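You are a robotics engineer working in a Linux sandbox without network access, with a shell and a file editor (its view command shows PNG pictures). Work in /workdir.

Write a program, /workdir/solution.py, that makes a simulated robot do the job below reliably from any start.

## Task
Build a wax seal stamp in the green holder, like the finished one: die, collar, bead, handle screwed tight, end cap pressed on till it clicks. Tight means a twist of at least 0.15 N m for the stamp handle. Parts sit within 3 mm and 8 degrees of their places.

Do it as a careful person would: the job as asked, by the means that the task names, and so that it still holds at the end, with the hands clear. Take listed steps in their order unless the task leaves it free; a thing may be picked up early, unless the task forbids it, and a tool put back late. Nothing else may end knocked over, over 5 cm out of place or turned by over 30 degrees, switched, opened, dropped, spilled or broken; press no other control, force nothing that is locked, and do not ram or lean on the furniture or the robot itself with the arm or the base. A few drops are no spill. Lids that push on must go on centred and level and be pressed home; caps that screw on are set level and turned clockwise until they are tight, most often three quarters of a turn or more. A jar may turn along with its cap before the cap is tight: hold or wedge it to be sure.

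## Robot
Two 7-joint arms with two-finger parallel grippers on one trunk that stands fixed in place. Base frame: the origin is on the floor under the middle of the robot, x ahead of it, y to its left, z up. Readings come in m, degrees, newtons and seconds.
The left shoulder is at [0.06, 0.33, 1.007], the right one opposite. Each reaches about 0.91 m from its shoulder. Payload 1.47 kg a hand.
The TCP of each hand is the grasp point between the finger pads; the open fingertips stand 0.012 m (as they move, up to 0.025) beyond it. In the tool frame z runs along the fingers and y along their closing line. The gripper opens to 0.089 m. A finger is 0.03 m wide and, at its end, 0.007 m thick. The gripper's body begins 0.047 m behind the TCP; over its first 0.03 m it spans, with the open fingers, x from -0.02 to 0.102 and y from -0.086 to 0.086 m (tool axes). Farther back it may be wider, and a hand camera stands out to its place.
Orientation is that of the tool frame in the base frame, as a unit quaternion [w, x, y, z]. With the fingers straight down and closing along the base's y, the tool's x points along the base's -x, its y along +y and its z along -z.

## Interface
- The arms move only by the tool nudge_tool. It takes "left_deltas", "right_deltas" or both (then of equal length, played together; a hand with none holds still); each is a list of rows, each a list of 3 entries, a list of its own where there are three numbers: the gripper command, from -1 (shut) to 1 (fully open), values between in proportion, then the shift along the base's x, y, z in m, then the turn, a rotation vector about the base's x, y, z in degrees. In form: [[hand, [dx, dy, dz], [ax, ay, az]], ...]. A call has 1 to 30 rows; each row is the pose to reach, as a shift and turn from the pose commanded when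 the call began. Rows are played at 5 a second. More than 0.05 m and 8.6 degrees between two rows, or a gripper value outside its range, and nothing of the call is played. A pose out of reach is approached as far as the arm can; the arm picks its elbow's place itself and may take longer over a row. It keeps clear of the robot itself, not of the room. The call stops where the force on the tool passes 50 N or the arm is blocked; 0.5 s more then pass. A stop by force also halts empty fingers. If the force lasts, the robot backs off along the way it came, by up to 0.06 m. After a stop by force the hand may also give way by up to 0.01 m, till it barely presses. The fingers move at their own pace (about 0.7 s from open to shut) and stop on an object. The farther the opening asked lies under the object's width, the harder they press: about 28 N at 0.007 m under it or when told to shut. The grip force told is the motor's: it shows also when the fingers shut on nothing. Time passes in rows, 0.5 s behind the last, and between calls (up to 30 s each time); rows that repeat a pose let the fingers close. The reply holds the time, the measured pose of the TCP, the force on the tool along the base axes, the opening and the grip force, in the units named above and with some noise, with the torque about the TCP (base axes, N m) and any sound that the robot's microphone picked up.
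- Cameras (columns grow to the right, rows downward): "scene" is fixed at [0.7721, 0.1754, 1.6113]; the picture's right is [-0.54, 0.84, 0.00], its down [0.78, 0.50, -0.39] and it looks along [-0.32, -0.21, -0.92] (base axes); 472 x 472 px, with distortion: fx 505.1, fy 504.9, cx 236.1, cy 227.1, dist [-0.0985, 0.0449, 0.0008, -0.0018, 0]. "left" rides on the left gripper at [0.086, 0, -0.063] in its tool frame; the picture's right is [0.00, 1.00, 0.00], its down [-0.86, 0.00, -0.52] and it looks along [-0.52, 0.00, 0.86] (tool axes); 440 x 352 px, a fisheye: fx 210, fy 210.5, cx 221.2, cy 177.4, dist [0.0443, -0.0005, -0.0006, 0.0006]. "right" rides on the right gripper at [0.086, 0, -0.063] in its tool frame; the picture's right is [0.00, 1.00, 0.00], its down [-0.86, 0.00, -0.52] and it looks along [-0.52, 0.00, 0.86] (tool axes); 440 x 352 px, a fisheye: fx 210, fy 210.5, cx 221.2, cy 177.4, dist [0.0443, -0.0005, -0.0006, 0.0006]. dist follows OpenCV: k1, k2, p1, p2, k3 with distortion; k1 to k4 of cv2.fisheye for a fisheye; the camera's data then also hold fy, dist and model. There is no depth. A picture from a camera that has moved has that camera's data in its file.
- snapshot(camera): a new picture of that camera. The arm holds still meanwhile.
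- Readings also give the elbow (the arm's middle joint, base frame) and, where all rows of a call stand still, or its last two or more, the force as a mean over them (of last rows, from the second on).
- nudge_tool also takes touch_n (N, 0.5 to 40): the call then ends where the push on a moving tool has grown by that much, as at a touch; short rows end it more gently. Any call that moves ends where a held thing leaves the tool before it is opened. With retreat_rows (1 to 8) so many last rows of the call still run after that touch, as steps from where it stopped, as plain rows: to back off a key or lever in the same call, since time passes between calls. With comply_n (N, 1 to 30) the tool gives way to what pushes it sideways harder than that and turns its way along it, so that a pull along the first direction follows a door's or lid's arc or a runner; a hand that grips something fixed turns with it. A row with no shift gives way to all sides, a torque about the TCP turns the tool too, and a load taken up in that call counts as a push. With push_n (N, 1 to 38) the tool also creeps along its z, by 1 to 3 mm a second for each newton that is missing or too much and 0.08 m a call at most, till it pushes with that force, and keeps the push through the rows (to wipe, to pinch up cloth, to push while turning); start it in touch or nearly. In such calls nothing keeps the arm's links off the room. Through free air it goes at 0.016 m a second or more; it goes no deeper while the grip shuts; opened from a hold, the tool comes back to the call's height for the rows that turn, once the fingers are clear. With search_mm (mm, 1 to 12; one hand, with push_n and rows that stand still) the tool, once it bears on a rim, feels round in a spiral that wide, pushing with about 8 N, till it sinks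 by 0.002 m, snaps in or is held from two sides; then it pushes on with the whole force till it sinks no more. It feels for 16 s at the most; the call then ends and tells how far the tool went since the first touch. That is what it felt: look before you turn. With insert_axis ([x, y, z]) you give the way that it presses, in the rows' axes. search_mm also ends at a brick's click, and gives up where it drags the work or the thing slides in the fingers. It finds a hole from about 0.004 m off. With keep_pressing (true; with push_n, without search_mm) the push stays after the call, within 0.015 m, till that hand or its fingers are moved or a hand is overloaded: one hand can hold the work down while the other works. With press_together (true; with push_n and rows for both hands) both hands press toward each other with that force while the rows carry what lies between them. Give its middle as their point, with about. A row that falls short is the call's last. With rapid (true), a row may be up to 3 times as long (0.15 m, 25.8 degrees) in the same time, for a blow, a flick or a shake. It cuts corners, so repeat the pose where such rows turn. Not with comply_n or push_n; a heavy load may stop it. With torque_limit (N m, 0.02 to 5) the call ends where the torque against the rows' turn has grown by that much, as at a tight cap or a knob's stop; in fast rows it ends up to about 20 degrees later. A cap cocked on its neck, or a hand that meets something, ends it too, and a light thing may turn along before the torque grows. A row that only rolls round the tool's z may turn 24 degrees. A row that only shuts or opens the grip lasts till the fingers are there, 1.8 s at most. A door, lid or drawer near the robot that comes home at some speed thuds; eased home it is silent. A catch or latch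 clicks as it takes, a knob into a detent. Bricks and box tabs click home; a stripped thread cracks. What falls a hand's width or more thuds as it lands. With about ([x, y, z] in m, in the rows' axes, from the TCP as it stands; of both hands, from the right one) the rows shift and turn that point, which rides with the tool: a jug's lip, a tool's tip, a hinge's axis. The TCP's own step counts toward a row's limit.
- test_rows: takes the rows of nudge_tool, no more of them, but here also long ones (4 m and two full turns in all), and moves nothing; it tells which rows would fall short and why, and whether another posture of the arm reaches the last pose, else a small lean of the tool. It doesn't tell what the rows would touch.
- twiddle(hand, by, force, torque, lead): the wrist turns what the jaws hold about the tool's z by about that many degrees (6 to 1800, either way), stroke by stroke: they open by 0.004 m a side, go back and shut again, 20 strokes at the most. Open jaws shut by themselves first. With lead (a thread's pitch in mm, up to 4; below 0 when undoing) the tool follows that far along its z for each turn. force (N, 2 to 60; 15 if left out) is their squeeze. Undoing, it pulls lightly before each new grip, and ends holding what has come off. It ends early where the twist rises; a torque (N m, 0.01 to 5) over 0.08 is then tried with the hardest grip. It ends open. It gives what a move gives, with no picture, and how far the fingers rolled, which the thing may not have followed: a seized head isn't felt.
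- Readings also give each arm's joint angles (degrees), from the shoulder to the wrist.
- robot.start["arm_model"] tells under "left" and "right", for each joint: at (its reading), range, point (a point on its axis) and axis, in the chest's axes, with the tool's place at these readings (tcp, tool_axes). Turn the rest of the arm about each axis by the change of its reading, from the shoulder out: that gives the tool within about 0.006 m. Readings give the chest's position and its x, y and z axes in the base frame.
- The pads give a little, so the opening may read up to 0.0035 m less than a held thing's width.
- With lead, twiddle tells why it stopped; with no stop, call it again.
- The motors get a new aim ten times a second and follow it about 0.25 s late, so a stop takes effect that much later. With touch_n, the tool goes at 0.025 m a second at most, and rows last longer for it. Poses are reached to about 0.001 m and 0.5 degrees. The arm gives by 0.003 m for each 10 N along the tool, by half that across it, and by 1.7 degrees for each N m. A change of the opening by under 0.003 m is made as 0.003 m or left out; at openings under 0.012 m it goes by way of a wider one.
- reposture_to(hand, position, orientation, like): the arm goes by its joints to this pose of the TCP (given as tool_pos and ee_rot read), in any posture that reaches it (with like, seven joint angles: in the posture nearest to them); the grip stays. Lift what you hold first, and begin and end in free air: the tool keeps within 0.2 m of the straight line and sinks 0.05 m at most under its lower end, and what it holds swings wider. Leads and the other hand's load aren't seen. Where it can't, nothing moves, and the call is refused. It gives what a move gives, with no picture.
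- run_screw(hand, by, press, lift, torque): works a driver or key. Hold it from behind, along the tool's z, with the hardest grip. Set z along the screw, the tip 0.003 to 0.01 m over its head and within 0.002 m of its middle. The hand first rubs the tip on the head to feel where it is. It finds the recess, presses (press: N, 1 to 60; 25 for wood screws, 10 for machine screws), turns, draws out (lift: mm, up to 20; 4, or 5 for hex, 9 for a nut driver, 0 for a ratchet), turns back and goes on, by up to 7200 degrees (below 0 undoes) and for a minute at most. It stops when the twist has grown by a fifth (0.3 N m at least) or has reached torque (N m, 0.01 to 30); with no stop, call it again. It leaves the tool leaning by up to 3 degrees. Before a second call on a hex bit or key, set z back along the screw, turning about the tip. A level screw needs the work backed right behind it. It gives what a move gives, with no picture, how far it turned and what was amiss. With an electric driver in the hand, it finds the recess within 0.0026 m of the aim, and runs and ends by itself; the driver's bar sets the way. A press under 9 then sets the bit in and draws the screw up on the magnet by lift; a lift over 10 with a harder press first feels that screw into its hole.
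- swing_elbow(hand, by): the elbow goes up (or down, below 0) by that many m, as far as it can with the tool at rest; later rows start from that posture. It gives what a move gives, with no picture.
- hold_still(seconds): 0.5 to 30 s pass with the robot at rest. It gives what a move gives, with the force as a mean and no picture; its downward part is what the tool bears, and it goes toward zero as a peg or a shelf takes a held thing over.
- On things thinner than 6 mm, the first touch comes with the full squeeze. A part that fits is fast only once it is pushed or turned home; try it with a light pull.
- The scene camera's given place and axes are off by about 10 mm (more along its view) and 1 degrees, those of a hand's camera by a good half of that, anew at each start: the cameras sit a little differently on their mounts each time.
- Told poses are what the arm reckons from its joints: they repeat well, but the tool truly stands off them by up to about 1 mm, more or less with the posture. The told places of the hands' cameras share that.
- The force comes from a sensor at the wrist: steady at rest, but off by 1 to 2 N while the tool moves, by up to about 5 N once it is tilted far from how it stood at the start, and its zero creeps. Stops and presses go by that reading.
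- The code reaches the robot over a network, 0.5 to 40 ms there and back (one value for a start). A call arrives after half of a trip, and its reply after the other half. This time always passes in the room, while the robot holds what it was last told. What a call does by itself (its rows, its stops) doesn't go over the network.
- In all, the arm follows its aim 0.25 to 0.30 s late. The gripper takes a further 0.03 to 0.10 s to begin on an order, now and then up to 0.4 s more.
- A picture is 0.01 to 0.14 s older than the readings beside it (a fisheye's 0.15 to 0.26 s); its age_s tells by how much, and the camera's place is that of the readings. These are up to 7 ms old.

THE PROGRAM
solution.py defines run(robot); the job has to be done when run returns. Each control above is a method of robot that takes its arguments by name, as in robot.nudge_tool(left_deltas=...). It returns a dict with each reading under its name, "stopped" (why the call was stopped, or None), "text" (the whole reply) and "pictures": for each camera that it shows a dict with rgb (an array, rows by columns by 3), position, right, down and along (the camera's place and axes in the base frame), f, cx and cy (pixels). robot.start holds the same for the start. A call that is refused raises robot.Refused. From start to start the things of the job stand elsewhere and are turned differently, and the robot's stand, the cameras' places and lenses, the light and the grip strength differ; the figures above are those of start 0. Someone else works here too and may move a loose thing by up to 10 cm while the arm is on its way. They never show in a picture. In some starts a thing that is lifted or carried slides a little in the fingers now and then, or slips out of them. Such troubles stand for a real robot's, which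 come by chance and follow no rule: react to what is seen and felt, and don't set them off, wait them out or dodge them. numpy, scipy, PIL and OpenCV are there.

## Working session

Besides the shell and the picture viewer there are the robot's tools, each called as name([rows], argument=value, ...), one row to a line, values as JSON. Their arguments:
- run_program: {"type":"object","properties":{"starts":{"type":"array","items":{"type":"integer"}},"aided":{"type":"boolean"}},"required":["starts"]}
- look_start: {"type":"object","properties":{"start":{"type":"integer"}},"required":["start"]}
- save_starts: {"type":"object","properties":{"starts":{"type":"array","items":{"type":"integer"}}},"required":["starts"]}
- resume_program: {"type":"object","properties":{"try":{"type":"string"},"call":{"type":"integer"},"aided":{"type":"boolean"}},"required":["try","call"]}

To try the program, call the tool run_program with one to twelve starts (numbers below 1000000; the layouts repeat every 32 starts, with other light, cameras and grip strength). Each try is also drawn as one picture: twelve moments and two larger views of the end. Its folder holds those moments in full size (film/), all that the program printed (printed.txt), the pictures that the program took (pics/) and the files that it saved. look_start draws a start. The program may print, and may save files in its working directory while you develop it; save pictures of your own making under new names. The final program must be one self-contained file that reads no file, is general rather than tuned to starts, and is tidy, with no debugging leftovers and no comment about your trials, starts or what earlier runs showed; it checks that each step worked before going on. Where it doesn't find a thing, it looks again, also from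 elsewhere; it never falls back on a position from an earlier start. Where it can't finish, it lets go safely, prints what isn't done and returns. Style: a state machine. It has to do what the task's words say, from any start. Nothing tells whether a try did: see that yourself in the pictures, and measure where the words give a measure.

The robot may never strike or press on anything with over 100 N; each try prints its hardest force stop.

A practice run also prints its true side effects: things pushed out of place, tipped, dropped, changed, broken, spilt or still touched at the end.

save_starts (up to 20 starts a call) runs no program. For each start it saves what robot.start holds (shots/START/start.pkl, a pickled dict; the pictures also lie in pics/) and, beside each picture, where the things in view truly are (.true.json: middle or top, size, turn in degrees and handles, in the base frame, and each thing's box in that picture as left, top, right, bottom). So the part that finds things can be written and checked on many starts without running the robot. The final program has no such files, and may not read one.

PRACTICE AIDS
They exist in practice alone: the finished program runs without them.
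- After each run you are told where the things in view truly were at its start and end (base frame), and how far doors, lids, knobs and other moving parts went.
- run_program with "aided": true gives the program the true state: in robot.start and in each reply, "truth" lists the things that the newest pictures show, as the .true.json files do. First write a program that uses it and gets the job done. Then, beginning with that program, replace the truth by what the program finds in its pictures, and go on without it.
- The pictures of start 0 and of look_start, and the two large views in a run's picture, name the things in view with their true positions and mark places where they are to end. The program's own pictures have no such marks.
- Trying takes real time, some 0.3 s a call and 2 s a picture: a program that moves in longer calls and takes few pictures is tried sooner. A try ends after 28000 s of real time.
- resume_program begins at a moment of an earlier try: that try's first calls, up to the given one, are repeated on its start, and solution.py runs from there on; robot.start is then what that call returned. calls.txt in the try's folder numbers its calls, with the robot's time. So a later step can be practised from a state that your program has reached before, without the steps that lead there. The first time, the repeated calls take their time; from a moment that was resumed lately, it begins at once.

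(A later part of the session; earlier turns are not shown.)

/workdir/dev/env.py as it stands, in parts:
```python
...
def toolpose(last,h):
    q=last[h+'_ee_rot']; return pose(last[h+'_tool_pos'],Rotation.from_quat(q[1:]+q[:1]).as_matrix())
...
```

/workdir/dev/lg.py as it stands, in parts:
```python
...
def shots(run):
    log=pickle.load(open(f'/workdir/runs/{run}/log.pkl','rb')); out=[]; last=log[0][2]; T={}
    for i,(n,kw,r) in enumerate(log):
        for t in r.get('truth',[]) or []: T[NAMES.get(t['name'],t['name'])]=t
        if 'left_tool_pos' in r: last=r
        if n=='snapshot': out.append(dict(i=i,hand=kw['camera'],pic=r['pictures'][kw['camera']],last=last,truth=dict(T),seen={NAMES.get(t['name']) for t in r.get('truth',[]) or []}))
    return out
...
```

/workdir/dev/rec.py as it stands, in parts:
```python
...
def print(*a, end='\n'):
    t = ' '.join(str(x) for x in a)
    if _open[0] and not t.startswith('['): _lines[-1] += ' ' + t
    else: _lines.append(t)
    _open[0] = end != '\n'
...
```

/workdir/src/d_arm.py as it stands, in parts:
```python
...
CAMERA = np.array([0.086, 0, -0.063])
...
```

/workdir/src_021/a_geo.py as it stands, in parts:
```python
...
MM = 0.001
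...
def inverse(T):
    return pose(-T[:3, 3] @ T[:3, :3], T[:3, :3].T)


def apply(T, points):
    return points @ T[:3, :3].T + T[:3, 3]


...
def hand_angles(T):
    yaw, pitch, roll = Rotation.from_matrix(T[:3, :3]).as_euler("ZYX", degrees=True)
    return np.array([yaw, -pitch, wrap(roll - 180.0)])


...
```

```bash
cd /workdir && cat src/f_job.py
```

```text
# ---------------------------------------------------------------- the job

# Survey views of the left arm, as the camera's place with heading and tilt; the right arm's are mirrored.
SURVEY = [(0.63, 0.20, 1.04, 0, 15), (0.66, 0.22, 1.03, 80, 15), (0.74, 0.12, 1.01, -10, 0),
          (0.63, 0.02, 1.04, -80, 15), (0.56, 0.08, 1.05, -20, 40)]
SEARCH_ORDER = ["holder", "sample", "bead", "handle", "die", "cap", "collar"]
SEEN, SEATED = 0.4, 0.4
THREAD_TURN, SNUG, TIGHT = 1100, 0.07, (0.25, 0.19)
PATIENCE = 12


def freedom(shift, yaw=0.0, rise=0.0):
    return np.diag([shift, shift, rise, 0, 0, np.radians(yaw)])


class Job:
    """The state machine: each state is a method that does one step and returns the next state."""

    def __init__(self, robot):
        self.robot = robot
        readings = dict(robot.start)
        self.arms = [Arm(robot, readings, "left", 1), Arm(robot, readings, "right", -1)]
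        self.things, self.built, self.lost, self.misses, self.failed_grasps = {}, [], [], [], []
        self.table = self.plan = self.hold = self.taken = None
        self.handled, self.slid, self.turned, self.fastened = ORDER[0], 0.0, 0.0, False
        self.visits = Counter()

    def run(self):
        state = self.prepare
        while state:
            self.visits[state, len(self.built)] += 1
            if max(self.visits.values()) > PATIENCE and state not in (self.put_back, self.carry, self.set_down):
                state = self.give_up
            try:
                state = state()
            except (Trouble, self.robot.Refused) as trouble:
                print("Trouble:", trouble)
                state = self.recover if state != self.give_up else None
        left = ORDER[len(self.built):]
        print("Not done: " + ", ".join(left) if left else "The stamp is built.")

    # ------------------------------------------------------------ helpers

    @property
    def due(self):
        """The name of the part that is built in next."""
        return ORDER[len(self.built)]

    @property
    def part(self):
        return self.things[self.handled]

    @property
    def builder(self):
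        return self.nearest(self.things["holder"].middle)

    @property
    def foot(self):
        """The height of the held part's foot above the table."""
        return (self.arm.pose @ self.hold)[2, 3] - TABLE

    def tries(self, state):
        return self.visits[state, len(self.built)]

    def nearest(self, place):
        return min(self.arms, key=lambda arm: np.linalg.norm(arm.shoulder - place) - 0.001 * (arm is self.arm))

    def others(self, name):
        return [t for t in self.things.values() if t.name != name and t.name not in self.lost]

    def use(self, arm):
        if arm is not self.arm:
            self.arm.go_home()
        self.arm = arm

    def view_pose(self, eye, heading, tilt):
        R = hand_rotation(heading, tilt)
        return self.arm.within_reach(pose(eye - R @ CAMERA, R), 0.01)

    def view_from(self, T):
        self.arm.opening = FULL_OPENING
        self.arm.follow(self.arm.route(T))
        return self.arm.look()

    def sweep(self, shift):
        views = []
        for arm in sorted(self.arms, key=lambda arm: arm is not self.arm):
            self.use(arm)
            views += [self.view_from(self.view_pose(np.array([x + shift, y * arm.side, z]), heading * arm.side, tilt))
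                      for x, y, z, heading, tilt in SURVEY]
        return views

    def circle(self, place, heights, offset, turns):
        """Views of a place from several sides, each from the lowest height that keeps the hand clear."""
        self.use(self.nearest(place))
        obstacles, views = obstacle_points(self.things.values()), []
        for heading in self.arm.outward(place) + np.array(turns):
            for height in heights:
                T = self.view_pose(place * [1, 1, 0] + euler(heading) @ [offset, 0, TABLE + height], heading, 10)
                if box_distance(obstacles, T, *gripper_boxes(FULL_OPENING)) > 0.025:
                    break
            views.append(self.view_from(T))
        return views

    def locate(self, name, views, region):
        """Takes the best match in a region of the table for the thing's pose, if it is good enough."""
        others = [t for t in self.others(name) if (name, t.name) != ("holder", "stamp")]
        found = find(name, views, self.table, others, region)
        if found:
            self.things[name] = max(found, key=lambda f: f[0] - self.doubt(f[1]))[1]
            self.restack()
        print("   find", name, *["%.2f %s" % (s, "*" * (t is self.things[name]) + str(t.middle.round(3)) + "ULI"[t.lying + 2 * t.inverted]) for s, t in sorted(found, key=lambda f: -f[0])[:3]] or ["0"])
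        return bool(found)

    def doubt(self, thing):
        """What speaks against a match: it is far from the holder, was sought there in vain, or lies on its side untouched."""
        away = np.linalg.norm(thing.middle - self.things.get("holder", thing).middle)
        misses = sum(name == thing.name and np.linalg.norm(thing.middle - place) < 0.015 for name, place in self.misses)
        return 0.5 * away + 0.2 * misses + 0.1 * (thing.lying and thing.name not in self.things)

    def on_seat(self, views):
        """Whether the views show the next part on the stamp's axis; if so, it is no longer lost."""
        name, base = self.due, self.things.get("stamp", self.things["holder"]).pose
        height = SEAT[name] if self.fastened else REST[name]
        part = Thing(name, pose(base[:3, 3] * [1, 1, 0] + UP * (TABLE + height), base[:3, :3]))
        fit({part: freedom(0.7 * MM, 2)}, views, self.others(name), (3, 2))
        score = covering(part, views) - 0.15 if name == "collar" else likeness(part, views, self.others(name))[0]
        print("   seat", name, round(score, 2))
        if score > SEATED:
            self.things[name] = part
            self.lost.remove(name)
        return score > SEATED

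    def restack(self):
        """Makes the stamp of the parts built so far, in the middle of the holder."""
        if self.built:
            self.things["stamp"] = Thing("stamp", shifted(self.things["holder"].pose, UP * SEAT["die"]), self.built)

    def calibrate(self, views, arms, reaches):
        things = self.others("")
        fit({t: ON_TABLE for t in things if t.name != "sample"}, views, things, reaches, [a.mount for a in arms])

    def see_hold(self, view):
        """Measures how the part sits in the fingers: whether it has slid down, or else how far it is off sideways."""
        part = self.part
        part.pose = before = view.tool @ self.hold
        closing = view.tool[:3, 1]
        fit({part: np.c_[np.r_[closing * MM, 0, 0, 0], freedom(0, 3, 2 * MM)[:, 1:]]}, [view], (), (5, 4, 3, 2))
        self.slid = before[2, 3] - part.pose[2, 3]
        part.pose = shifted(part.pose, UP * self.slid)
        if self.slid < 1.5 * MM:
            part.pose, self.slid = before, 0.0
            fit({part: freedom(MM, 3)}, [view], (), (3, 2, 2))
        print("   hold", np.round((part.pose - before)[:2, 3] @ euler(hand_angles(view.tool)[0])[:2, :2] / MM, 2), "slid", round(self.slid / MM, 1), np.round(gap(part.pose, before)[1], 1),
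              np.round(likeness(part, [view]), 2))
        self.hold = inverse(view.tool) @ part.pose
        part.pose = shifted(part.pose, -UP * self.slid)

    def see_work(self, views):
        """Measures where the holder and the stamp in it stand; tells whether they are there at all."""
        holder, things = self.things["holder"], self.others("")
        before = holder.pose
        fit({holder: freedom(0.01, 10)}, views, things, (9, 6, 4, 3, 2))
        score = likeness(holder, views, things)[0]
        print("   holder", np.round((holder.pose - before)[:2, 3] / MM, 2), np.round(score, 2), end=" ")
        if not score > 0.6:
            holder.pose = before
            return False
        if self.built:
            self.restack()
            stamp, things = self.things["stamp"], self.others("")
            fit({stamp: freedom(MM, 2)}, views, things, (4, 3, 2, 2))
            print("stamp", np.round((stamp.pose - holder.pose)[:2, 3] / MM, 2), np.round(likeness(stamp, views, things), 2))
        return True

    def feasible(self, planner, plan):
        """Whether the arm can make all the moves of a plan, from where it is or else from its parking place."""
        self.use(plan.arm)
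        arm, T = self.arm, plan.grasp.pose(self.part)
        onward = [T] + planner.carry_way(arm, plan.grasp, inverse(T) @ self.part.pose, T, self.above_place(plan))[::3]
        for _ in range(1 if arm.parked else 2):
            if arm.can_follow(arm.route(shifted(T, UP * HOVER)) + onward + [self.above_place(plan), plan.place]):
                return True
            arm.go_home()
        return False

    def above_place(self, plan):
        """Where a carry ends: over the table, or where the camera sees past the part onto the work."""
        if plan.aim != "mount":
            return shifted(plan.place, UP * 0.015)
        name = self.part.name
        back = euler(hand_angles(plan.place)[0])[:, 0] * -VIEW_BACK
        return shifted(plan.place, back + UP * (ENTRY[name] + VIEW_GAP - REST[name]))

    def seat_pose(self, height):
        """The tool pose that holds the part in line with the work, its foot at `height` above the table."""
        heading, holder = hand_angles(self.arm.commanded)[0], self.things["holder"]
        if self.part.name == "die":
            heading = square_heading(self.hold, holder, heading)
        axis = self.things.get("stamp", holder).pose[:3, 3] * [1, 1, 0]
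        return placing_pose(self.hold, axis + UP * (TABLE + height), heading)

    def holding(self):
        return self.hold is not None and abs(self.arm.width - self.plan.grasp.width) < 3.5 * MM

    def can_put_back(self):
        return self.holding() and self.plan.place is not self.taken

    def let_go(self):
        """Opens the fingers and draws them back along their own length, then up."""
        arm = self.arm
        self.hold = None
        arm.grip(max(arm.opening, arm.width + 0.014))
        T = arm.commanded
        back = shifted(T, -T[:3, 2] * 0.035 if abs(hand_angles(T)[1]) > 32 else UP * 0.02)
        arm.follow([back, arm.within_reach(shifted(back, UP * 0.025), 0.002)], step=0.01)

    def missing(self, name):
        if name not in self.lost:
            self.lost.append(name)
            self.misses.append((name, self.things[name].middle))
        return self.search if self.hold is None else self.put_back

    def dropped(self):
        print("The", self.part.name, "left the fingers.")
        self.part.pose = shifted(self.part.pose, (self.arm.pose[:3, 3] - self.part.middle) * [1, 1, 0])
        self.hold = None
        return self.missing(self.part.name)

    # ------------------------------------------------------------ states

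    def prepare(self):
        """Brings both arms into an easy posture."""
        for arm in self.arms:
            arm.reposture()
        return self.survey

    def survey(self):
        """Looks over the table with both hands, finds all things anew and corrects the cameras' mounts."""
        views = self.sweep(0.02 * (self.tries(self.survey) % 3 - 1))
        doubtful, self.lost = self.lost, [name for name in SEARCH_ORDER if name not in self.built]
        self.table = Table(views)
        for name in list(self.lost):
            if self.locate(name, views, self.table.usable):
                self.lost.remove(name)
            if "holder" in self.lost:
                return self.survey
            if name in ("holder", "handle"):
                self.calibrate(views, self.arms, (14, 10, 6, 4) if name == "holder" else (5, 3, 2))
                self.table = Table(views)
        for arm in sorted(self.arms, key=lambda arm: arm is self.builder):
            self.calibrate([v for v in views if v.mount is arm.mount], [arm], (4, 3, 2, 2))
        self.lost = list(dict.fromkeys(doubtful + self.lost))
        return self.search if self.lost else self.choose

    def search(self):
        """Looks for a lost thing from above where it was last."""
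        name = self.lost[0]
        if name not in self.things or self.tries(self.search) % 4 == 0:
            return self.survey
        place = self.things[name].middle
        views = self.circle(place, [0.25], 0.06, (-50, 0, 50))
        if name == self.due and gap(pose(place), self.things["holder"].pose)[0] < 0.15:
            if self.see_work(views) and self.on_seat(views):
                return self.record
        return self.inspect if self.locate(name, views, self.table.around(place, 0.15)) else self.survey

    def inspect(self):
        """Looks closely at a thing that was just found or put down, to see how it and its neighbours lie."""
        name = self.lost[0]
        place = self.things[name].middle
        views = self.circle(place, np.arange(0.16, 0.27, 0.02), 0.06, (-60, 0, 60))
        if self.locate(name, views, self.table.around(place, 0.06)):
            self.lost.remove(name)
        else:
            self.misses.append((name, place))
        for other in self.others(name):
            if other.name in ORDER and np.linalg.norm(other.middle - place) < 0.08:
                self.locate(other.name, views, self.table.around(other.middle, 0.04))
        return self.search if self.lost else self.choose

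    def choose(self):
        """Picks the best plan for the next part; if there is none, for clearing away a part that is in its way."""
        place = self.things[self.due].middle
        distances = {t.name: np.linalg.norm(t.middle - place) for t in self.things.values() if t.name in ORDER}
        for self.handled in sorted((name for name in distances if distances[name] < 0.07), key=distances.get):
            planner = Planner(self, self.part)
            for plan in planner.plans():
                if self.feasible(planner, plan):
                    self.plan = plan
                    print(self.part.name, plan.arm.name, plan.aim, np.round(plan.grasp[:3]), round(plan.grasp.aside / MM), plan.grasp.flat, hand_angles(plan.place).round(), plan.place[:2, 3].round(2))
                    return self.approach
        self.handled = self.due
        raise Trouble("no way to take the " + self.due)

    def approach(self):
        """Hovers over the part and looks whether it is still there."""
        arm, part, grasp = self.arm, self.part, self.plan.grasp
        arm.opening = grasp.opening
        arm.go(arm.route(shifted(grasp.pose(part), UP * HOVER)))
        view, before = arm.look(), part.pose
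        fit({part: freedom(0.01, 20)}, [view], self.others(part.name), (7, 5, 3, 2, 2))
        score = likeness(part, [view], self.others(part.name))[0]
        print("   near", round(score, 2), np.round((part.pose - before)[:2, 3] / MM, 1))
        if not score > SEEN:
            part.pose = before
            return self.missing(part.name)
        if part.name == "cap" and reversed_cap(part, view):
            part.pose = part.pose @ pose(UP * part.height, euler(0, 180))
            return self.choose
        distance, angle = gap(part.pose, before)
        if distance > 5 * MM or (angle > 6 and (part.square or part.lying)):
            return self.choose
        if part.lying:
            turned = wrap(bearing(part.pose[:3, 2]) - bearing(before[:3, 2]))
            self.plan = self.plan._replace(grasp=grasp._replace(heading=grasp.heading + turned))
        return self.grasp

    def grasp(self):
        """Takes the part, and checks by the opening that it is between the fingers."""
        arm, part, grasp = self.arm, self.part, self.plan.grasp
        T = grasp.pose(part)
        arm.go([shifted(T, UP * (HOVER - 5 * MM))])
        for force in (4, 6):
            arm.feel(T, force, step=4 * MM)
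            if (arm.pose - T)[2, 3] < 1.5 * MM:
                arm.grip(grasp.width - 0.009)
                hold = inverse(arm.pose) @ part.pose
                self.hold, self.taken = shifted(hold, -apply(hold, UP * grasp.height) * [0, 1, 0]), T
                break
        if not self.holding():
            self.failed_grasps.append(T)
            self.let_go()
            return self.missing(part.name)
        return self.screw if part.name == "handle" and self.foot > SEAT["bead"] else self.carry

    def carry(self):
        """Takes the part to just above its place."""
        arm, plan = self.arm, self.plan
        way = Planner(self, self.part).carry_way(arm, plan.grasp, self.hold, arm.commanded, self.above_place(plan))
        reply = arm.follow(way[:-1:2] + way[-2:], step=0.036)
        if not self.holding():
            return self.dropped()
        if reply["stopped"]:
            raise Trouble(reply["stopped"])
        return self.align if plan.aim == "mount" else self.set_down

    def set_down(self):
        """Puts the part on the table, where the next grasp can take it."""
        arm, part = self.arm, self.part
        arm.feel(shifted(self.plan.place, -UP * 0.006), 2)
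        part.pose = arm.pose @ self.hold
        self.let_go()
        self.lost.insert(0, part.name)
        return self.inspect

    def put_back(self):
        """Returns the held part to where it was taken."""
        self.plan = self.plan._replace(place=self.taken, aim="lay")
        return self.carry

    def align(self):
        """Sees the held part and the work in one picture, so that the camera's errors cancel."""
        view = self.arm.look()
        self.see_hold(view)
        if not self.see_work([view]):
            return self.missing("holder")
        self.plan = self.plan._replace(place=self.seat_pose(REST[self.part.name]))
        distance, angle = gap(self.arm.pose, self.above_place(self.plan))
        if distance > 4 * MM or angle > 4:
            self.arm.go([self.above_place(self.plan)])
            return self.align
        return self.insert

    def insert(self):
        """Lowers the part; where it lands on the rim, feels for the way in."""
        arm, name = self.arm, self.part.name
        entry, rest = self.seat_pose(ENTRY[name]), self.seat_pose(REST[name])
        arm.go([shifted(entry, UP * VIEW_GAP)])
        arm.sounds = ""
        arm.feel(shifted(rest, -UP * 4 * MM), 8, step=1.5 * MM)
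        print("   first", np.round((arm.pose - entry)[:2, 3] / MM, 2), "entry", round((self.foot - ENTRY[name]) / MM, 1), "rest", round((self.foot - REST[name]) / MM, 1))
        askew = self.foot - self.slid > ENTRY[name] + 5 * MM
        if self.holding() and not askew and self.foot > 0.7 * REST[name] + 0.3 * ENTRY[name]:
            reply = arm.follow([arm.commanded], rest=2, push_n=8, search_mm=3, insert_axis=[0, 0, -1])
            print("   search", np.round((arm.pose - entry)[:2, 3] / MM, 2), "rest", round((self.foot - REST[name]) / MM, 1), reply[arm.name + "_force"], reply["stopped"])
        if not self.holding():
            return self.dropped()
        if self.foot - self.slid > (REST[name] + ENTRY[name]) / 2:
            arm.follow([shifted(arm.commanded, UP * 0.012), self.above_place(self.plan)], step=0.01)
            return self.align if self.tries(self.insert) % 2 and not askew else self.put_back
        return {"handle": self.screw, "cap": self.press}.get(name, self.release)

    def screw(self):
        """Runs the handle down its thread till the twist rises."""
        self.hold = None
        for _ in range(4):
            degrees, snug = self.arm.twiddle(540, SNUG)
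            self.turned += degrees
            if snug:
                return self.tighten
        return self.release

    def tighten(self):
        """Tightens the handle; less hard, yet still well over what is asked, if the fingers slip on it."""
        for degrees, torque in zip((36, 12), TIGHT):
            degrees, tight = self.arm.twiddle(degrees, torque)
            self.turned += degrees
            if tight:
                self.fastened = self.turned > THREAD_TURN or self.tries(self.back_off) > 0
                return self.release if self.fastened else self.back_off
        return self.release

    def back_off(self):
        """Undoes a handle that has bound before the end of its thread, so that it can be started anew."""
        degrees, _ = self.arm.twiddle(-(self.turned + 180), 2 * TIGHT[0])
        self.turned = max(0.0, self.turned + degrees)
        return self.release

    def press(self):
        """Pushes the cap down, harder step by step, till it clicks."""
        arm = self.arm
        for _ in range(6):
            if "snap" not in arm.sounds and arm.force[2] < 30:
                arm.feel(shifted(arm.commanded, -UP * 5 * MM), 10)
                print("   press", arm.sounds, round(arm.pose[2, 3], 4), arm.force)
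        arm.follow([shifted(arm.commanded, UP * (arm.pose - arm.commanded)[2, 3])], step=MM)
        return self.release

    def push_home(self):
        """Sets the shut fingertips on a cap that lies loose on the handle."""
        self.use(self.builder)
        arm, top = self.arm, self.part.middle + UP * (self.part.height / 2 + fingertip(0))
        T = pose(top, hand_rotation(arm.outward(top)))
        arm.opening = 0.0
        arm.go(arm.route(shifted(T, UP * 0.015)))
        arm.feel(shifted(T, -UP * 0.005), 4)
        return self.press

    def release(self):
        """Lets go of the mounted part and looks whether it sits in its place."""
        part = self.part
        part.pose = shifted(self.things["holder"].pose, UP * REST[part.name])
        self.arm.opening = self.plan.grasp.opening
        self.let_go()
        self.fastened |= part.name == "cap" and "snap" in self.arm.sounds
        views = [self.arm.look()]
        self.lost.append(part.name)
        return self.record if self.see_work(views) and self.on_seat(views) else self.search

    def record(self):
        """Counts a part on its seat as built, once it is fastened."""
        name = self.handled = self.due
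        if name in ("handle", "cap") and not self.fastened:
            return self.choose if name == "handle" else self.push_home
        self.built.append(self.things.pop(name).name)
        self.fastened = False
        self.restack()
        return self.park if self.built == ORDER else self.choose

    def recover(self):
        """After a move that failed: puts back what is held, parks the arm and looks again."""
        if self.can_put_back():
            return self.put_back
        self.park()
        if self.built != ORDER:
            return self.missing(self.handled) if self.handled in self.things else self.survey

    def give_up(self):
        return self.put_back if self.can_put_back() else self.park()

    def park(self):
        """Lets go, after lowering what is still held, and takes the hand out of the way."""
        if self.holding():
            self.arm.feel(shifted(self.arm.commanded, -UP * (self.foot + 0.005)), 2, step=4 * MM)
        self.let_go()
        self.arm.go_home()


def run(robot):
    Job(robot).run()
```

```bash
cd /workdir/dev && cat env.py svall.py sv.py rec.py sm.py al.py; ls; ls ../runs | tail -30
```

```text
import sys,glob,time,warnings; sys.path.insert(0,'/workdir/dev')
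for f in sorted(glob.glob('/workdir/src/[a-e]_*.py')): exec(compile(open(f).read(),f,'exec'))
from lg import *
np.set_printoptions(precision=2,suppress=True,linewidth=200)
def toolpose(last,h):
    q=last[h+'_ee_rot']; return pose(last[h+'_tool_pos'],Rotation.from_quat(q[1:]+q[:1]).as_matrix())
def mkview(x,M):
    T=toolpose(x['last'],x['hand']); T[:3,3]=x['pic']['position']-T[:3,:3]@CAMERA
    return View(x['pic'],M[x['hand']],T,x['last'][x['hand']+'_grip_width'])
def from_truth(n,t,flip=False):
    th=Thing(n); c=np.array(t['centre'])
    if n=='handle' and t['tilt']>45:
        R=euler(t['yaw']+180*flip,82); th.pose=pose(c-R@UP*0.029,R)
    else: th.pose=pose([c[0],c[1],t['foot_top_z'][0]],euler(t['yaw']))
    return th
def draw(view,things,others=(),centre=None,half=45,scale=4,reach=2):
    uv0=view.project(things[0].middle if centre is None else centre); u,v=np.clip(uv0,0,[439,351]).astype(int)
    im=cv2.copyMakeBorder(view.rgb.astype(np.uint8),half,half,half,half,0)[v:v+2*half,u:u+2*half]
    im=cv2.resize(im,None,fx=scale,fy=scale,interpolation=cv2.INTER_CUBIC)
    for t in things:
        L=Outline(t,view,others)
        for p,o in zip(L.uv,L.outer):
            q=(p-[u-half,v-half]+0.5)*scale-0.5
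            cv2.circle(im,(int(q[0]*16),int(q[1]*16)),16,(255,0,255) if o else (0,255,0),-1,cv2.LINE_AA,4)
    return im
import sys,glob,os
from env import *
exec(open('/workdir/src/f_job.py').read())
from multiprocessing import Pool
import io,contextlib
def one(run):
    log=pickle.load(open(f'/workdir/runs/{run}/log.pkl','rb'))
    class R: start=log[0][2]
    job=Job(R); S=shots(run)[:10]; M={a.name:a.mount for a in job.arms}
    V=[mkview(x,M) for x in S]
    job.sweep=lambda shift=0:V
    for a in job.arms: a.reposture=a.go_home=lambda:None
    o=io.StringIO()
    with contextlib.redirect_stdout(o): job.survey()
    out=run
    for l in o.getvalue().split('\n'):
        m=re.findall(r'(\d\.\d\d) (\*?)\[([^\]]*)\](\w)',l)
        if not l.strip(): continue
        n=l.split()[1]
        if not m: out+=f' {n} NONE'; continue
        b=[x for x in m if x[1]][0]; p=np.array(b[2].split(),float)
        oth=[x for x in m if not x[1] and (np.linalg.norm(np.array(x[2].split(),float)-p)>0.02 or x[3]!=b[3])]
        t=S[9]['truth'].get(n); err=np.linalg.norm((np.array(t['centre'])-p)[:2]) if t else 0
        out+=f" {n[:3]} {b[0].lstrip('0')}"+('!!WRONG' if err>0.02 else '')+(f"({oth[0][0][1:]}{oth[0][3]}{'' if np.linalg.norm(np.array(oth[0][2].split(),float)-p)<0.02 else '@'+','.join(oth[0][2].split()[:2])})" if oth else '')
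    return out
import re
if __name__=='__main__':
    runs=[os.path.basename(os.path.dirname(f)) for p in sys.argv[1:] for f in sorted(glob.glob(f'/workdir/runs/{p}*/log.pkl'))]
    with Pool(2) as P:
        for o in P.imap(one,runs): print(o,flush=True)
from env import *
def survey_views(run):
    log=pickle.load(open(f'/workdir/runs/{run}/log.pkl','rb'))
    S=shots(run); J=[log[s['i']][2]['job'] for s in S if log[s['i']][2].get('job',{}).get('state') not in ('survey',None)]
    M={k:v.copy() for k,v in J[0]['mounts'].items()}
    return [mkview(x,M) for x in S[:10]],J[0],S[9]['truth'],M
if __name__=='__main__':
    ims=[];L=[]
    for run in sys.argv[1:]:
        V,J,truth,M=survey_views(run); tb=Table(V)
        w=np.array([v.shows(tb.grid,3*MM)*1.0 for v in V]); 
        best=np.array([w[i]/np.linalg.norm(v.camera[:3,3]-tb.grid,axis=-1) for i,v in enumerate(V)]).argmax(0)
        C=np.array([v.sample(v.rgb,v.project(tb.grid)) for v in V]); im=np.take_along_axis(C,best[None,...,None],0)[0]
        im=cv2.resize(im,None,fx=2,fy=2,interpolation=cv2.INTER_CUBIC).clip(0,255).astype(np.uint8)
        for m,c in ((tb.usable,(255,0,0)),(tb.room>0.02,(0,255,0))):
            cs,_=cv2.findContours(cv2.resize(m.astype(np.uint8),None,fx=2,fy=2,interpolation=cv2.INTER_NEAREST),cv2.RETR_LIST,cv2.CHAIN_APPROX_NONE); cv2.drawContours(im,cs,-1,c,1)
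        ims.append(im[::-1]); L.append(run)
    sheet(ims,4,labels=L)

import pickle, traceback, copy, builtins, time as _time
NAMES={'die holder':'holder','square bee die':'die','stamp collar':'collar','porcelain bead':'bead','stamp handle':'handle','brass end cap':'cap','finished seal stamp':'sample'}
_lines = []
_open = [False]
def print(*a, end='\n'):
    t = ' '.join(str(x) for x in a)
    if _open[0] and not t.startswith('['): _lines[-1] += ' ' + t
    else: _lines.append(t)
    _open[0] = end != '\n'
class Recorder:
    def __init__(s, robot):
        s._r = robot; s.start = robot.start; s.Refused = robot.Refused
        s.log = [('start', {}, robot.start)]; s.truth = {}; s.clock = 0; s.job = None
        s.note(robot.start)
    def note(s, r):
        s.clock = r.get('clock', s.clock)
        for t in r.get('truth', []) or []:
            if t['name'] in NAMES: s.truth[NAMES[t['name']]] = t
    def __getattr__(s, name):
        f = getattr(s._r, name)
        def call(**kw):
            r = f(**kw); j = s.job
            r2 = dict(r)
            if name != 'snapshot': r2.pop('pictures', None)
            else: r2['job'] = dict(things={n: t.pose.copy() for n, t in j.things.items()}, hold=None if j.hold is None else j.hold.copy(), built=list(j.built), mounts={a.name: a.mount.copy() for a in j.arms}, state=j.state_name, handled=j.handled)
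            s.log.append((name, kw, r2)); s.note(r)
            if name == 'test_rows' and 'short' in r['text']: print('   test:', r['text'][:170])
            if r.get('heard'): print('   heard', r['heard'])
            if r.get('stopped') and 'as much as was asked' not in r['stopped'] and 'torque asked' not in r['stopped'] and 'it sank' not in r['stopped']: print('   stopped:', r['stopped'][:150])
            if name == 'snapshot' and j.state_name not in ('survey', 'search') and len(j.built) < 5:
                n = j.handled
                for t in r.get('truth', []) or []:
                    if NAMES.get(t['name']) == n and n in j.things and j.state_name != 'release':
                        T = j.arm.pose @ j.hold if j.hold is not None else j.things[n].pose
                        c = apply(T, UP * {'die': .0245, 'collar': .006, 'bead': .0065, 'handle': .029, 'cap': .006}[n])
                        print('   pic', len(s.log) - 1, 'true-believed', np.round((np.array(t['centre']) - c) * 1e3, 1), 'tilt', t['tilt'], 'yaw', t['yaw'])
            return r
        return call
def _traced(name, f):
    def state(self):
        self.state_name = name
        print('[%d %.0fs] %s' % (len(self.robot.log) - 1, self.robot.clock, name))
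        return f(self)
    state.__name__ = name
    return state
for _n in STATES: setattr(Job, _n, _traced(_n, getattr(Job, _n)))
def run(robot0):
    robot = Recorder(robot0); job = robot.job = Job(robot); job.state_name = ''
    try: job.run()
    except KeyboardInterrupt: print("ABORT")
    except Exception: print(traceback.format_exc())
    finally:
        pickle.dump(robot.log, open('log.pkl', 'wb')); open('trace.txt', 'w').write('\n'.join(_lines) + '\n')
        builtins.print(_lines[-1][-300:])
import sys,glob,re
for f in sorted(glob.glob('/workdir/runs/%s_start*/trace.txt'%sys.argv[1]),key=lambda f:int(re.search(r'start(\d+)',f)[1])):
    L=open(f).read().split('\n'); st=[l.split()[-1] for l in L if l.startswith('[')]
    ab=dict(prepare='',search='?',survey='S',choose='c',approach='a',grasp='g',carry='y',align='l',insert='i',release='r',record='| ',set_down='d',inspect='n',screw='w',tighten='t',press='p',park='.')
    print(f.split('/')[-2],''.join(ab.get(s,'<%s>'%s) for s in st),L[-2][:60])
    for l in [l for l in L if not re.search(r"search \[.*sank|seat \w+ 0.[012]|seat collar -0|left the tool", l)]:
        m=re.search(r'(find \w+|near|seat \w+) (\S+)',l) if 'find sample' not in l else None
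        low=m and not float(m[2])>=0.5
        if low or re.search(r'fell|toppl|Traceback|Trouble|stopped|left the|heard thud|bear |Error|search \[.*None|rough 0.0[0-4]',l): print('     ',l[:110])
from env import *
def state(run,i):
    log=pickle.load(open(f'/workdir/runs/{run}/log.pkl','rb'))
    x=[s for s in shots(run) if s['i']==i][0]; J=log[i][2]['job']; v=mkview(x,J['mounts'])
    T={n:Thing(n,p,J['built'] if n=='stamp' else ORDER) for n,p in J['things'].items()}
    if J['hold'] is not None: T[ORDER[len(J['built'])]].pose=v.tool@J['hold']
    return v,T,J,x
if __name__=='__main__':
    ims=[];L=[]
    for a in sys.argv[1:]:
        run,i=a.split(':'); v,T,J,x=state(run,int(i))
        c=T['holder'].pose[:3,3]+UP*0.05
        th=[T[n] for n in ['holder','stamp']+ORDER[len(J['built']):][:1] if n in T]
        ims.append(draw(v,[th[0]],list(T.values()),centre=c,half=50,scale=4)); L.append(a)
    sheet(ims,4,labels=L)
a.txt
al.py
b.txt
ba.py
base.py
build.sh
c1.py
cal012.pkl
cal012s.pkl
cam.py
cl.py
dz.py
e1.py
e10.py
e2.py
e3.py
e4.py
e5.py
e6.py
e7.py
e8.py
e9.py
env.py
fell.pkl
fell.py
g.py
h.py
h2.py
h3.py
lg.py
list.py
m0.png
m1.png
m2.png
m3.png
mont.py
mount0.pkl
mount0b.pkl
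p1.txt
p2.txt
pl.py
pl2.py
prof.py
prof2.py
rec.py
sab.py
seat.py
seat2.py
show.py
sm.py
sv.py
svall.py
t1.py
t10.py
t11.py
t2.py
t3.py
t4.py
t5.py
t6.py
t7.py
t8.py
t9.py
v.png
vis0.py
z.py
019_start21
020_start21
021_start12
021_start13
021_start16
021_start17
021_start20
021_start25
021_start30
021_start7
022_start34
022_start35
022_start36
022_start38
023_start40
023_start41
023_start43
024_start40
024_start42
024_start46
025_start47
025_start51
025_start54
025_start55
026_start56
026_start58
026_start59
026_start60
026_start61
026_start63
```

```bash
cd /workdir/dev && cat lg.py && cat > q1.py <<'E'
from env import *
for run in sys.argv[1:]:
    S=shots(run)
    log=pickle.load(open(f'/workdir/runs/{run}/log.pkl','rb')); st=log[0][2]
    for h in ('left','right'):
        T=toolpose(st,h); print(run,h,'start',(apply(inverse(T),np.array(st['pictures'][h]['position']))-CAMERA)/MM)
        for x in [x for x in S if x['hand']==h][:14]:
            T=toolpose(x['last'],h); d=(np.array(x['pic']['position'])-apply(T,CAMERA))/MM
            print('   ',hand_angles(T).round(),T[:3,3],'base',d,'tool',d@T[:3,:3])
E
python3 q1.py 026_start63 026_start60
```

```text
import pickle,numpy as np,cv2,sys
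NAMES={'die holder':'holder','square bee die':'die','stamp collar':'collar','porcelain bead':'bead','stamp handle':'handle','brass end cap':'cap','finished seal stamp':'sample'}
def shots(run):
    log=pickle.load(open(f'/workdir/runs/{run}/log.pkl','rb')); out=[]; last=log[0][2]; T={}
    for i,(n,kw,r) in enumerate(log):
        for t in r.get('truth',[]) or []: T[NAMES.get(t['name'],t['name'])]=t
        if 'left_tool_pos' in r: last=r
        if n=='snapshot': out.append(dict(i=i,hand=kw['camera'],pic=r['pictures'][kw['camera']],last=last,truth=dict(T),seen={NAMES.get(t['name']) for t in r.get('truth',[]) or []}))
    return out
def sheet(ims,cols,path='/workdir/dev/v.png',scale=1,labels=None):
    o=[]
    for i,im in enumerate(ims):
        im=np.ascontiguousarray(np.clip(im,0,255).astype(np.uint8)[...,::-1]) if im.ndim==3 else cv2.cvtColor(np.clip(im,0,255).astype(np.uint8),cv2.COLOR_GRAY2BGR)
        if scale!=1: im=cv2.resize(im,None,fx=scale,fy=scale,interpolation=cv2.INTER_AREA if scale<1 else cv2.INTER_CUBIC)
        cv2.putText(im,str(labels[i] if labels else i),(3,14),0,0.5,(0,0,255),1); o.append(im)
    H=max(i.shape[0] for i in o);W=max(i.shape[1] for i in o)
    o=[cv2.copyMakeBorder(i,0,H-i.shape[0],0,W-i.shape[1],0) for i in o]
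    while len(o)%cols: o.append(o[0]*0)
    cv2.imwrite(path,np.vstack([np.hstack(o[i:i+cols]) for i in range(0,len(o),cols)]))
if __name__=='__main__':
    S=shots(sys.argv[1]); idx=eval(sys.argv[2]) if len(sys.argv)>2 else range(len(S))
    sheet([S[i]['pic']['rgb'] for i in idx],int(sys.argv[3]) if len(sys.argv)>3 else 4,scale=float(sys.argv[4]) if len(sys.argv)>4 else 1,labels=['%d:%d'%(i,S[i]['i']) for i in idx])
026_start63 left start [ 0.7 -0.5 -0.3]
    [ 0. 15. -0.] [0.56 0.2  0.96] base [-0.18 -0.8   0.32] tool [-0.09  0.8  -0.35]
    [80. 15.  0.] [0.65 0.15 0.95] base [-0.68 -0.76  0.48] tool [-0.71 -0.53 -0.69]
    [-10.   0.  -0.] [0.66 0.14 0.95] base [-0.4  -0.83  0.03] tool [-0.25  0.89 -0.03]
    [-80.  15.  -0.] [0.62 0.09 0.96] base [-0.37 -0.57  0.6 ] tool [ 0.63  0.46 -0.45]
    [-20.  40.   0.] [0.54 0.09 0.95] base [-0.53 -0.82  0.03] tool [-0.14  0.95 -0.16]
    [-75.  10.  -0.] [0.67 0.06 0.93] base [-0.76 -0.86  0.34] tool [ 0.68  0.96 -0.23]
    [-25.  10.  -0.] [0.66 0.05 0.93] base [-0.58 -0.7   0.63] tool [-0.12  0.88 -0.65]
    [25. 10. -0.] [0.66 0.04 0.93] base [-0.26 -0.4   0.54] tool [-0.3   0.25 -0.6 ]
    [-83.  10.  -0.] [0.73 0.05 0.84] base [-0.74 -0.67  0.52] tool [ 0.66  0.81 -0.41]
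    [-23.  10.  -0.] [0.73 0.04 0.84] base [-0.55 -0.71  0.25] tool [-0.18  0.87 -0.28]
    [36. 10. -0.] [0.72 0.03 0.84] base [-0.71 -0.59  0.36] tool [-0.85  0.05 -0.52]
    [-24.  15.  -0.] [0.74 0.03 0.84] base [-0.55 -0.85  0.73] tool [ 0.03  1.   -0.75]
    [-36.  15.  -0.] [ 0.65 -0.1   0.85] base [-0.22 -0.77  0.15] tool [ 0.3   0.75 -0.07]
    [-36.  17.  -0.] [ 0.66 -0.1   0.87] base [-0.63 -0.86  0.3 ] tool [ 0.09  1.07 -0.29]
026_start63 right start [-6.9   1.04 11.84]
    [ 0. 15. -0.] [ 0.56 -0.2   0.96] base [ -3.48   0.6  -13.28] tool [-6.88 -0.65 11.87]
    [-80.  15.  -0.] [ 0.65 -0.16  0.96] base [ -1.08   4.14 -13.3 ] tool [-7.6   0.29 11.72]
    [10.  1. -0.] [ 0.66 -0.14  0.96] base [ -6.67  -0.76 -11.75] tool [-6.81 -0.42 11.69]
    [80. 15. -0.] [ 0.62 -0.09  0.97] base [ -0.42  -2.37 -13.22] tool [-5.84 -0.04 12.1 ]
    [21. 41. -0.] [ 0.54 -0.09  0.96] base [  2.14   1.78 -13.36] tool [-6.67 -0.99 11.86]
    [32.  8. -0.] [0.67 0.04 0.86] base [ -4.48  -1.9  -12.63] tool [-6.56 -0.75 11.81]
    [20.  0.  0.] [0.6  0.05 0.83] base [ -6.63  -1.58 -11.9 ] tool [-6.8  -0.79 11.88]
    [-10.   0.  -0.] [0.6  0.04 0.83] base [ -7.27   1.94 -11.77] tool [-7.54 -0.69 11.74]
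    [-40.  -0.  -0.] [0.6  0.04 0.83] base [ -5.47   5.38 -11.64] tool [-7.62 -0.59 11.65]
    [140.  -0.   0.] [0.6  0.04 0.83] base [  5.25  -3.83 -12.  ] tool [-6.49  0.46 12.  ]
    [-0. 15.  0.] [ 0.56 -0.2   0.97] base [ -3.58   0.96 -13.08] tool [-6.86 -0.91 11.7 ]
    [-80.  15.   0.] [ 0.65 -0.15  0.96] base [ -0.91   4.37 -13.24] tool [-7.74  0.13 11.63]
    [10.  0.  0.] [ 0.66 -0.14  0.96] base [ -6.76  -0.56 -11.96] tool [-6.8  -0.6  11.93]
    [80. 15. -0.] [ 0.62 -0.09  0.97] base [ -0.87  -2.62 -13.31] tool [-6.14 -0.39 12.13]
026_start60 left start [-0.2  -0.64 -0.5 ]
    [-0. 15. -0.] [0.56 0.2  0.96] base [ 1.14 -0.29  0.47] tool [ 1.22  0.29 -0.16]
    [80. 15. -0.] [0.65 0.15 0.95] base [ 0.8  -0.75  0.27] tool [-0.5   0.92 -0.42]
    [-10.  -0.  -0.] [0.65 0.14 0.95] base [ 0.93 -0.49  0.43] tool [ 1.    0.31 -0.43]
    [-80.  15.   0.] [0.62 0.09 0.96] base [ 0.84 -0.7   0.28] tool [ 0.88 -0.71 -0.05]
    [-21.  40.   1.] [0.54 0.09 0.95] base [ 0.89 -0.51  0.38] tool [1.02 0.17 0.35]
    [-18.  15.  -0.] [0.73 0.12 0.82] base [ 1.13 -0.74 -0.07] tool [1.23 0.36 0.41]
    [-51.  15.  -0.] [ 0.53 -0.25  0.88] base [ 0.75 -0.53  0.26] tool [ 0.92 -0.25 -0.02]
    [-51.  15.  -0.] [ 0.54 -0.26  0.86] base [ 0.68 -0.53  0.26] tool [ 0.88 -0.2  -0.03]
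026_start60 right start [ 1.4  -0.17 -0.4 ]
    [ 0. 15.  0.] [ 0.56 -0.2   0.96] base [-0.41 -0.3   0.09] tool [-0.37  0.3  -0.19]
    [-80.  15.   0.] [ 0.65 -0.15  0.95] base [-0.89 -0.15  0.37] tool [ 0.09  0.9  -0.36]
    [10.  0. -0.] [ 0.66 -0.14  0.95] base [-0.84  0.03  0.33] tool [-0.82 -0.18 -0.33]
    [80. 15. -0.] [ 0.62 -0.09  0.96] base [-0.58 -0.24  0.67] tool [-0.15 -0.52 -0.73]
    [20. 40.  0.] [ 0.54 -0.09  0.95] base [-0.89 -0.32  0.69] tool [-0.28 -0.   -1.14]
    [13. -0. -0.] [ 0.69 -0.18  0.84] base [-0.62 -0.09  0.64] tool [-0.62 -0.05 -0.64]
    [17. -0. -0.] [ 0.53 -0.26  0.85] base [-1.01 -0.22  0.47] tool [-1.03 -0.09 -0.46]
    [14.  1.  0.] [ 0.54 -0.26  0.87] base [-0.63  0.29  0.25] tool [-0.54 -0.44 -0.25]
    [36.  0.  0.] [0.54 0.01 0.82] base [-0.81 -0.1   0.15] tool [-0.71 -0.4  -0.15]
    [8. 0. 0.] [ 0.53 -0.26  0.87] base [-0.92 -0.53  0.39] tool [-0.98  0.39 -0.39]
    [9. 0. 0.] [ 0.54 -0.26  0.88] base [-0.79 -0.18  0.39] tool [-0.81  0.06 -0.39]
    [43. 45. -0.] [ 0.53 -0.12  0.82] base [-0.8  -0.32  0.41] tool [-0.28 -0.3  -0.86]
    [-38.  10.   0.] [ 0.55 -0.12  0.84] base [-0.4  -0.66  0.33] tool [ 0.16  0.76 -0.31]
    [22. 10. -0.] [ 0.55 -0.14  0.84] base [-0.64 -0.08  0.5 ] tool [-0.53 -0.16 -0.6 ]
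```

```bash
cd /workdir/dev && cat > q2.py <<'E'
from env import *
import os
seen=set();A=[]
for f in sorted(glob.glob('/workdir/runs/0[12]*/log.pkl'),reverse=True):
    run=os.path.basename(os.path.dirname(f)); s=run.split('start')[1]
    if s in seen or int(run[:3])<17: continue
    log=pickle.load(open(f,'rb')); st=log[0][2]
    J=[r['job'] for n,k,r in log if n=='snapshot' and r.get('job',{}).get('state') not in ('survey',None)]
    if not J or 'pictures' not in st or 'left' not in st['pictures']: continue
    seen.add(s)
    for h in ('left','right'):
        T=toolpose(st,h); d=(apply(inverse(T),np.array(st['pictures'][h]['position']))-CAMERA)/MM
        m=J[0]['mounts'][h]; A.append(np.r_[m[:3]/MM,np.degrees(m[3:])])
        if np.linalg.norm(d)>1.6 or abs(m[2])>0.012: print(run,h,d,A[-1])
A=np.array(A); print(len(A),A.mean(0),A.std(0),np.abs(A).max(0))
E
python3 q2.py
```

```text
026_start63 left [ 0.7 -0.5 -0.3] [-1.65  3.26 14.76  0.34  0.12 -0.01]
026_start63 right [-6.9   1.04 11.84] [  6.05   7.38 -27.97   0.66   0.63   0.36]
026_start61 left [-2.9  0.9  4.5] [ -0.63  -1.69 -19.8    0.18  -0.1   -0.39]
026_start60 left [-0.2  -0.64 -0.5 ] [ -3.83  -4.84 -12.03  -0.1    0.28   0.47]
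021_start17 left [-0.3 -0.6 -0.5] [ -3.4    6.94 -13.65   0.04  -0.21  -0.5 ]
021_start17 right [ 0.97 -0.3  -0.47] [ 0.53  3.6  14.01  0.13  0.21  0.29]
66 [ 0.62  1.26 -0.38 -0.09  0.05  0.05] [3.3  3.69 7.21 0.36 0.36 0.35] [ 9.11  9.73 27.97  0.96  1.22  0.76]
```

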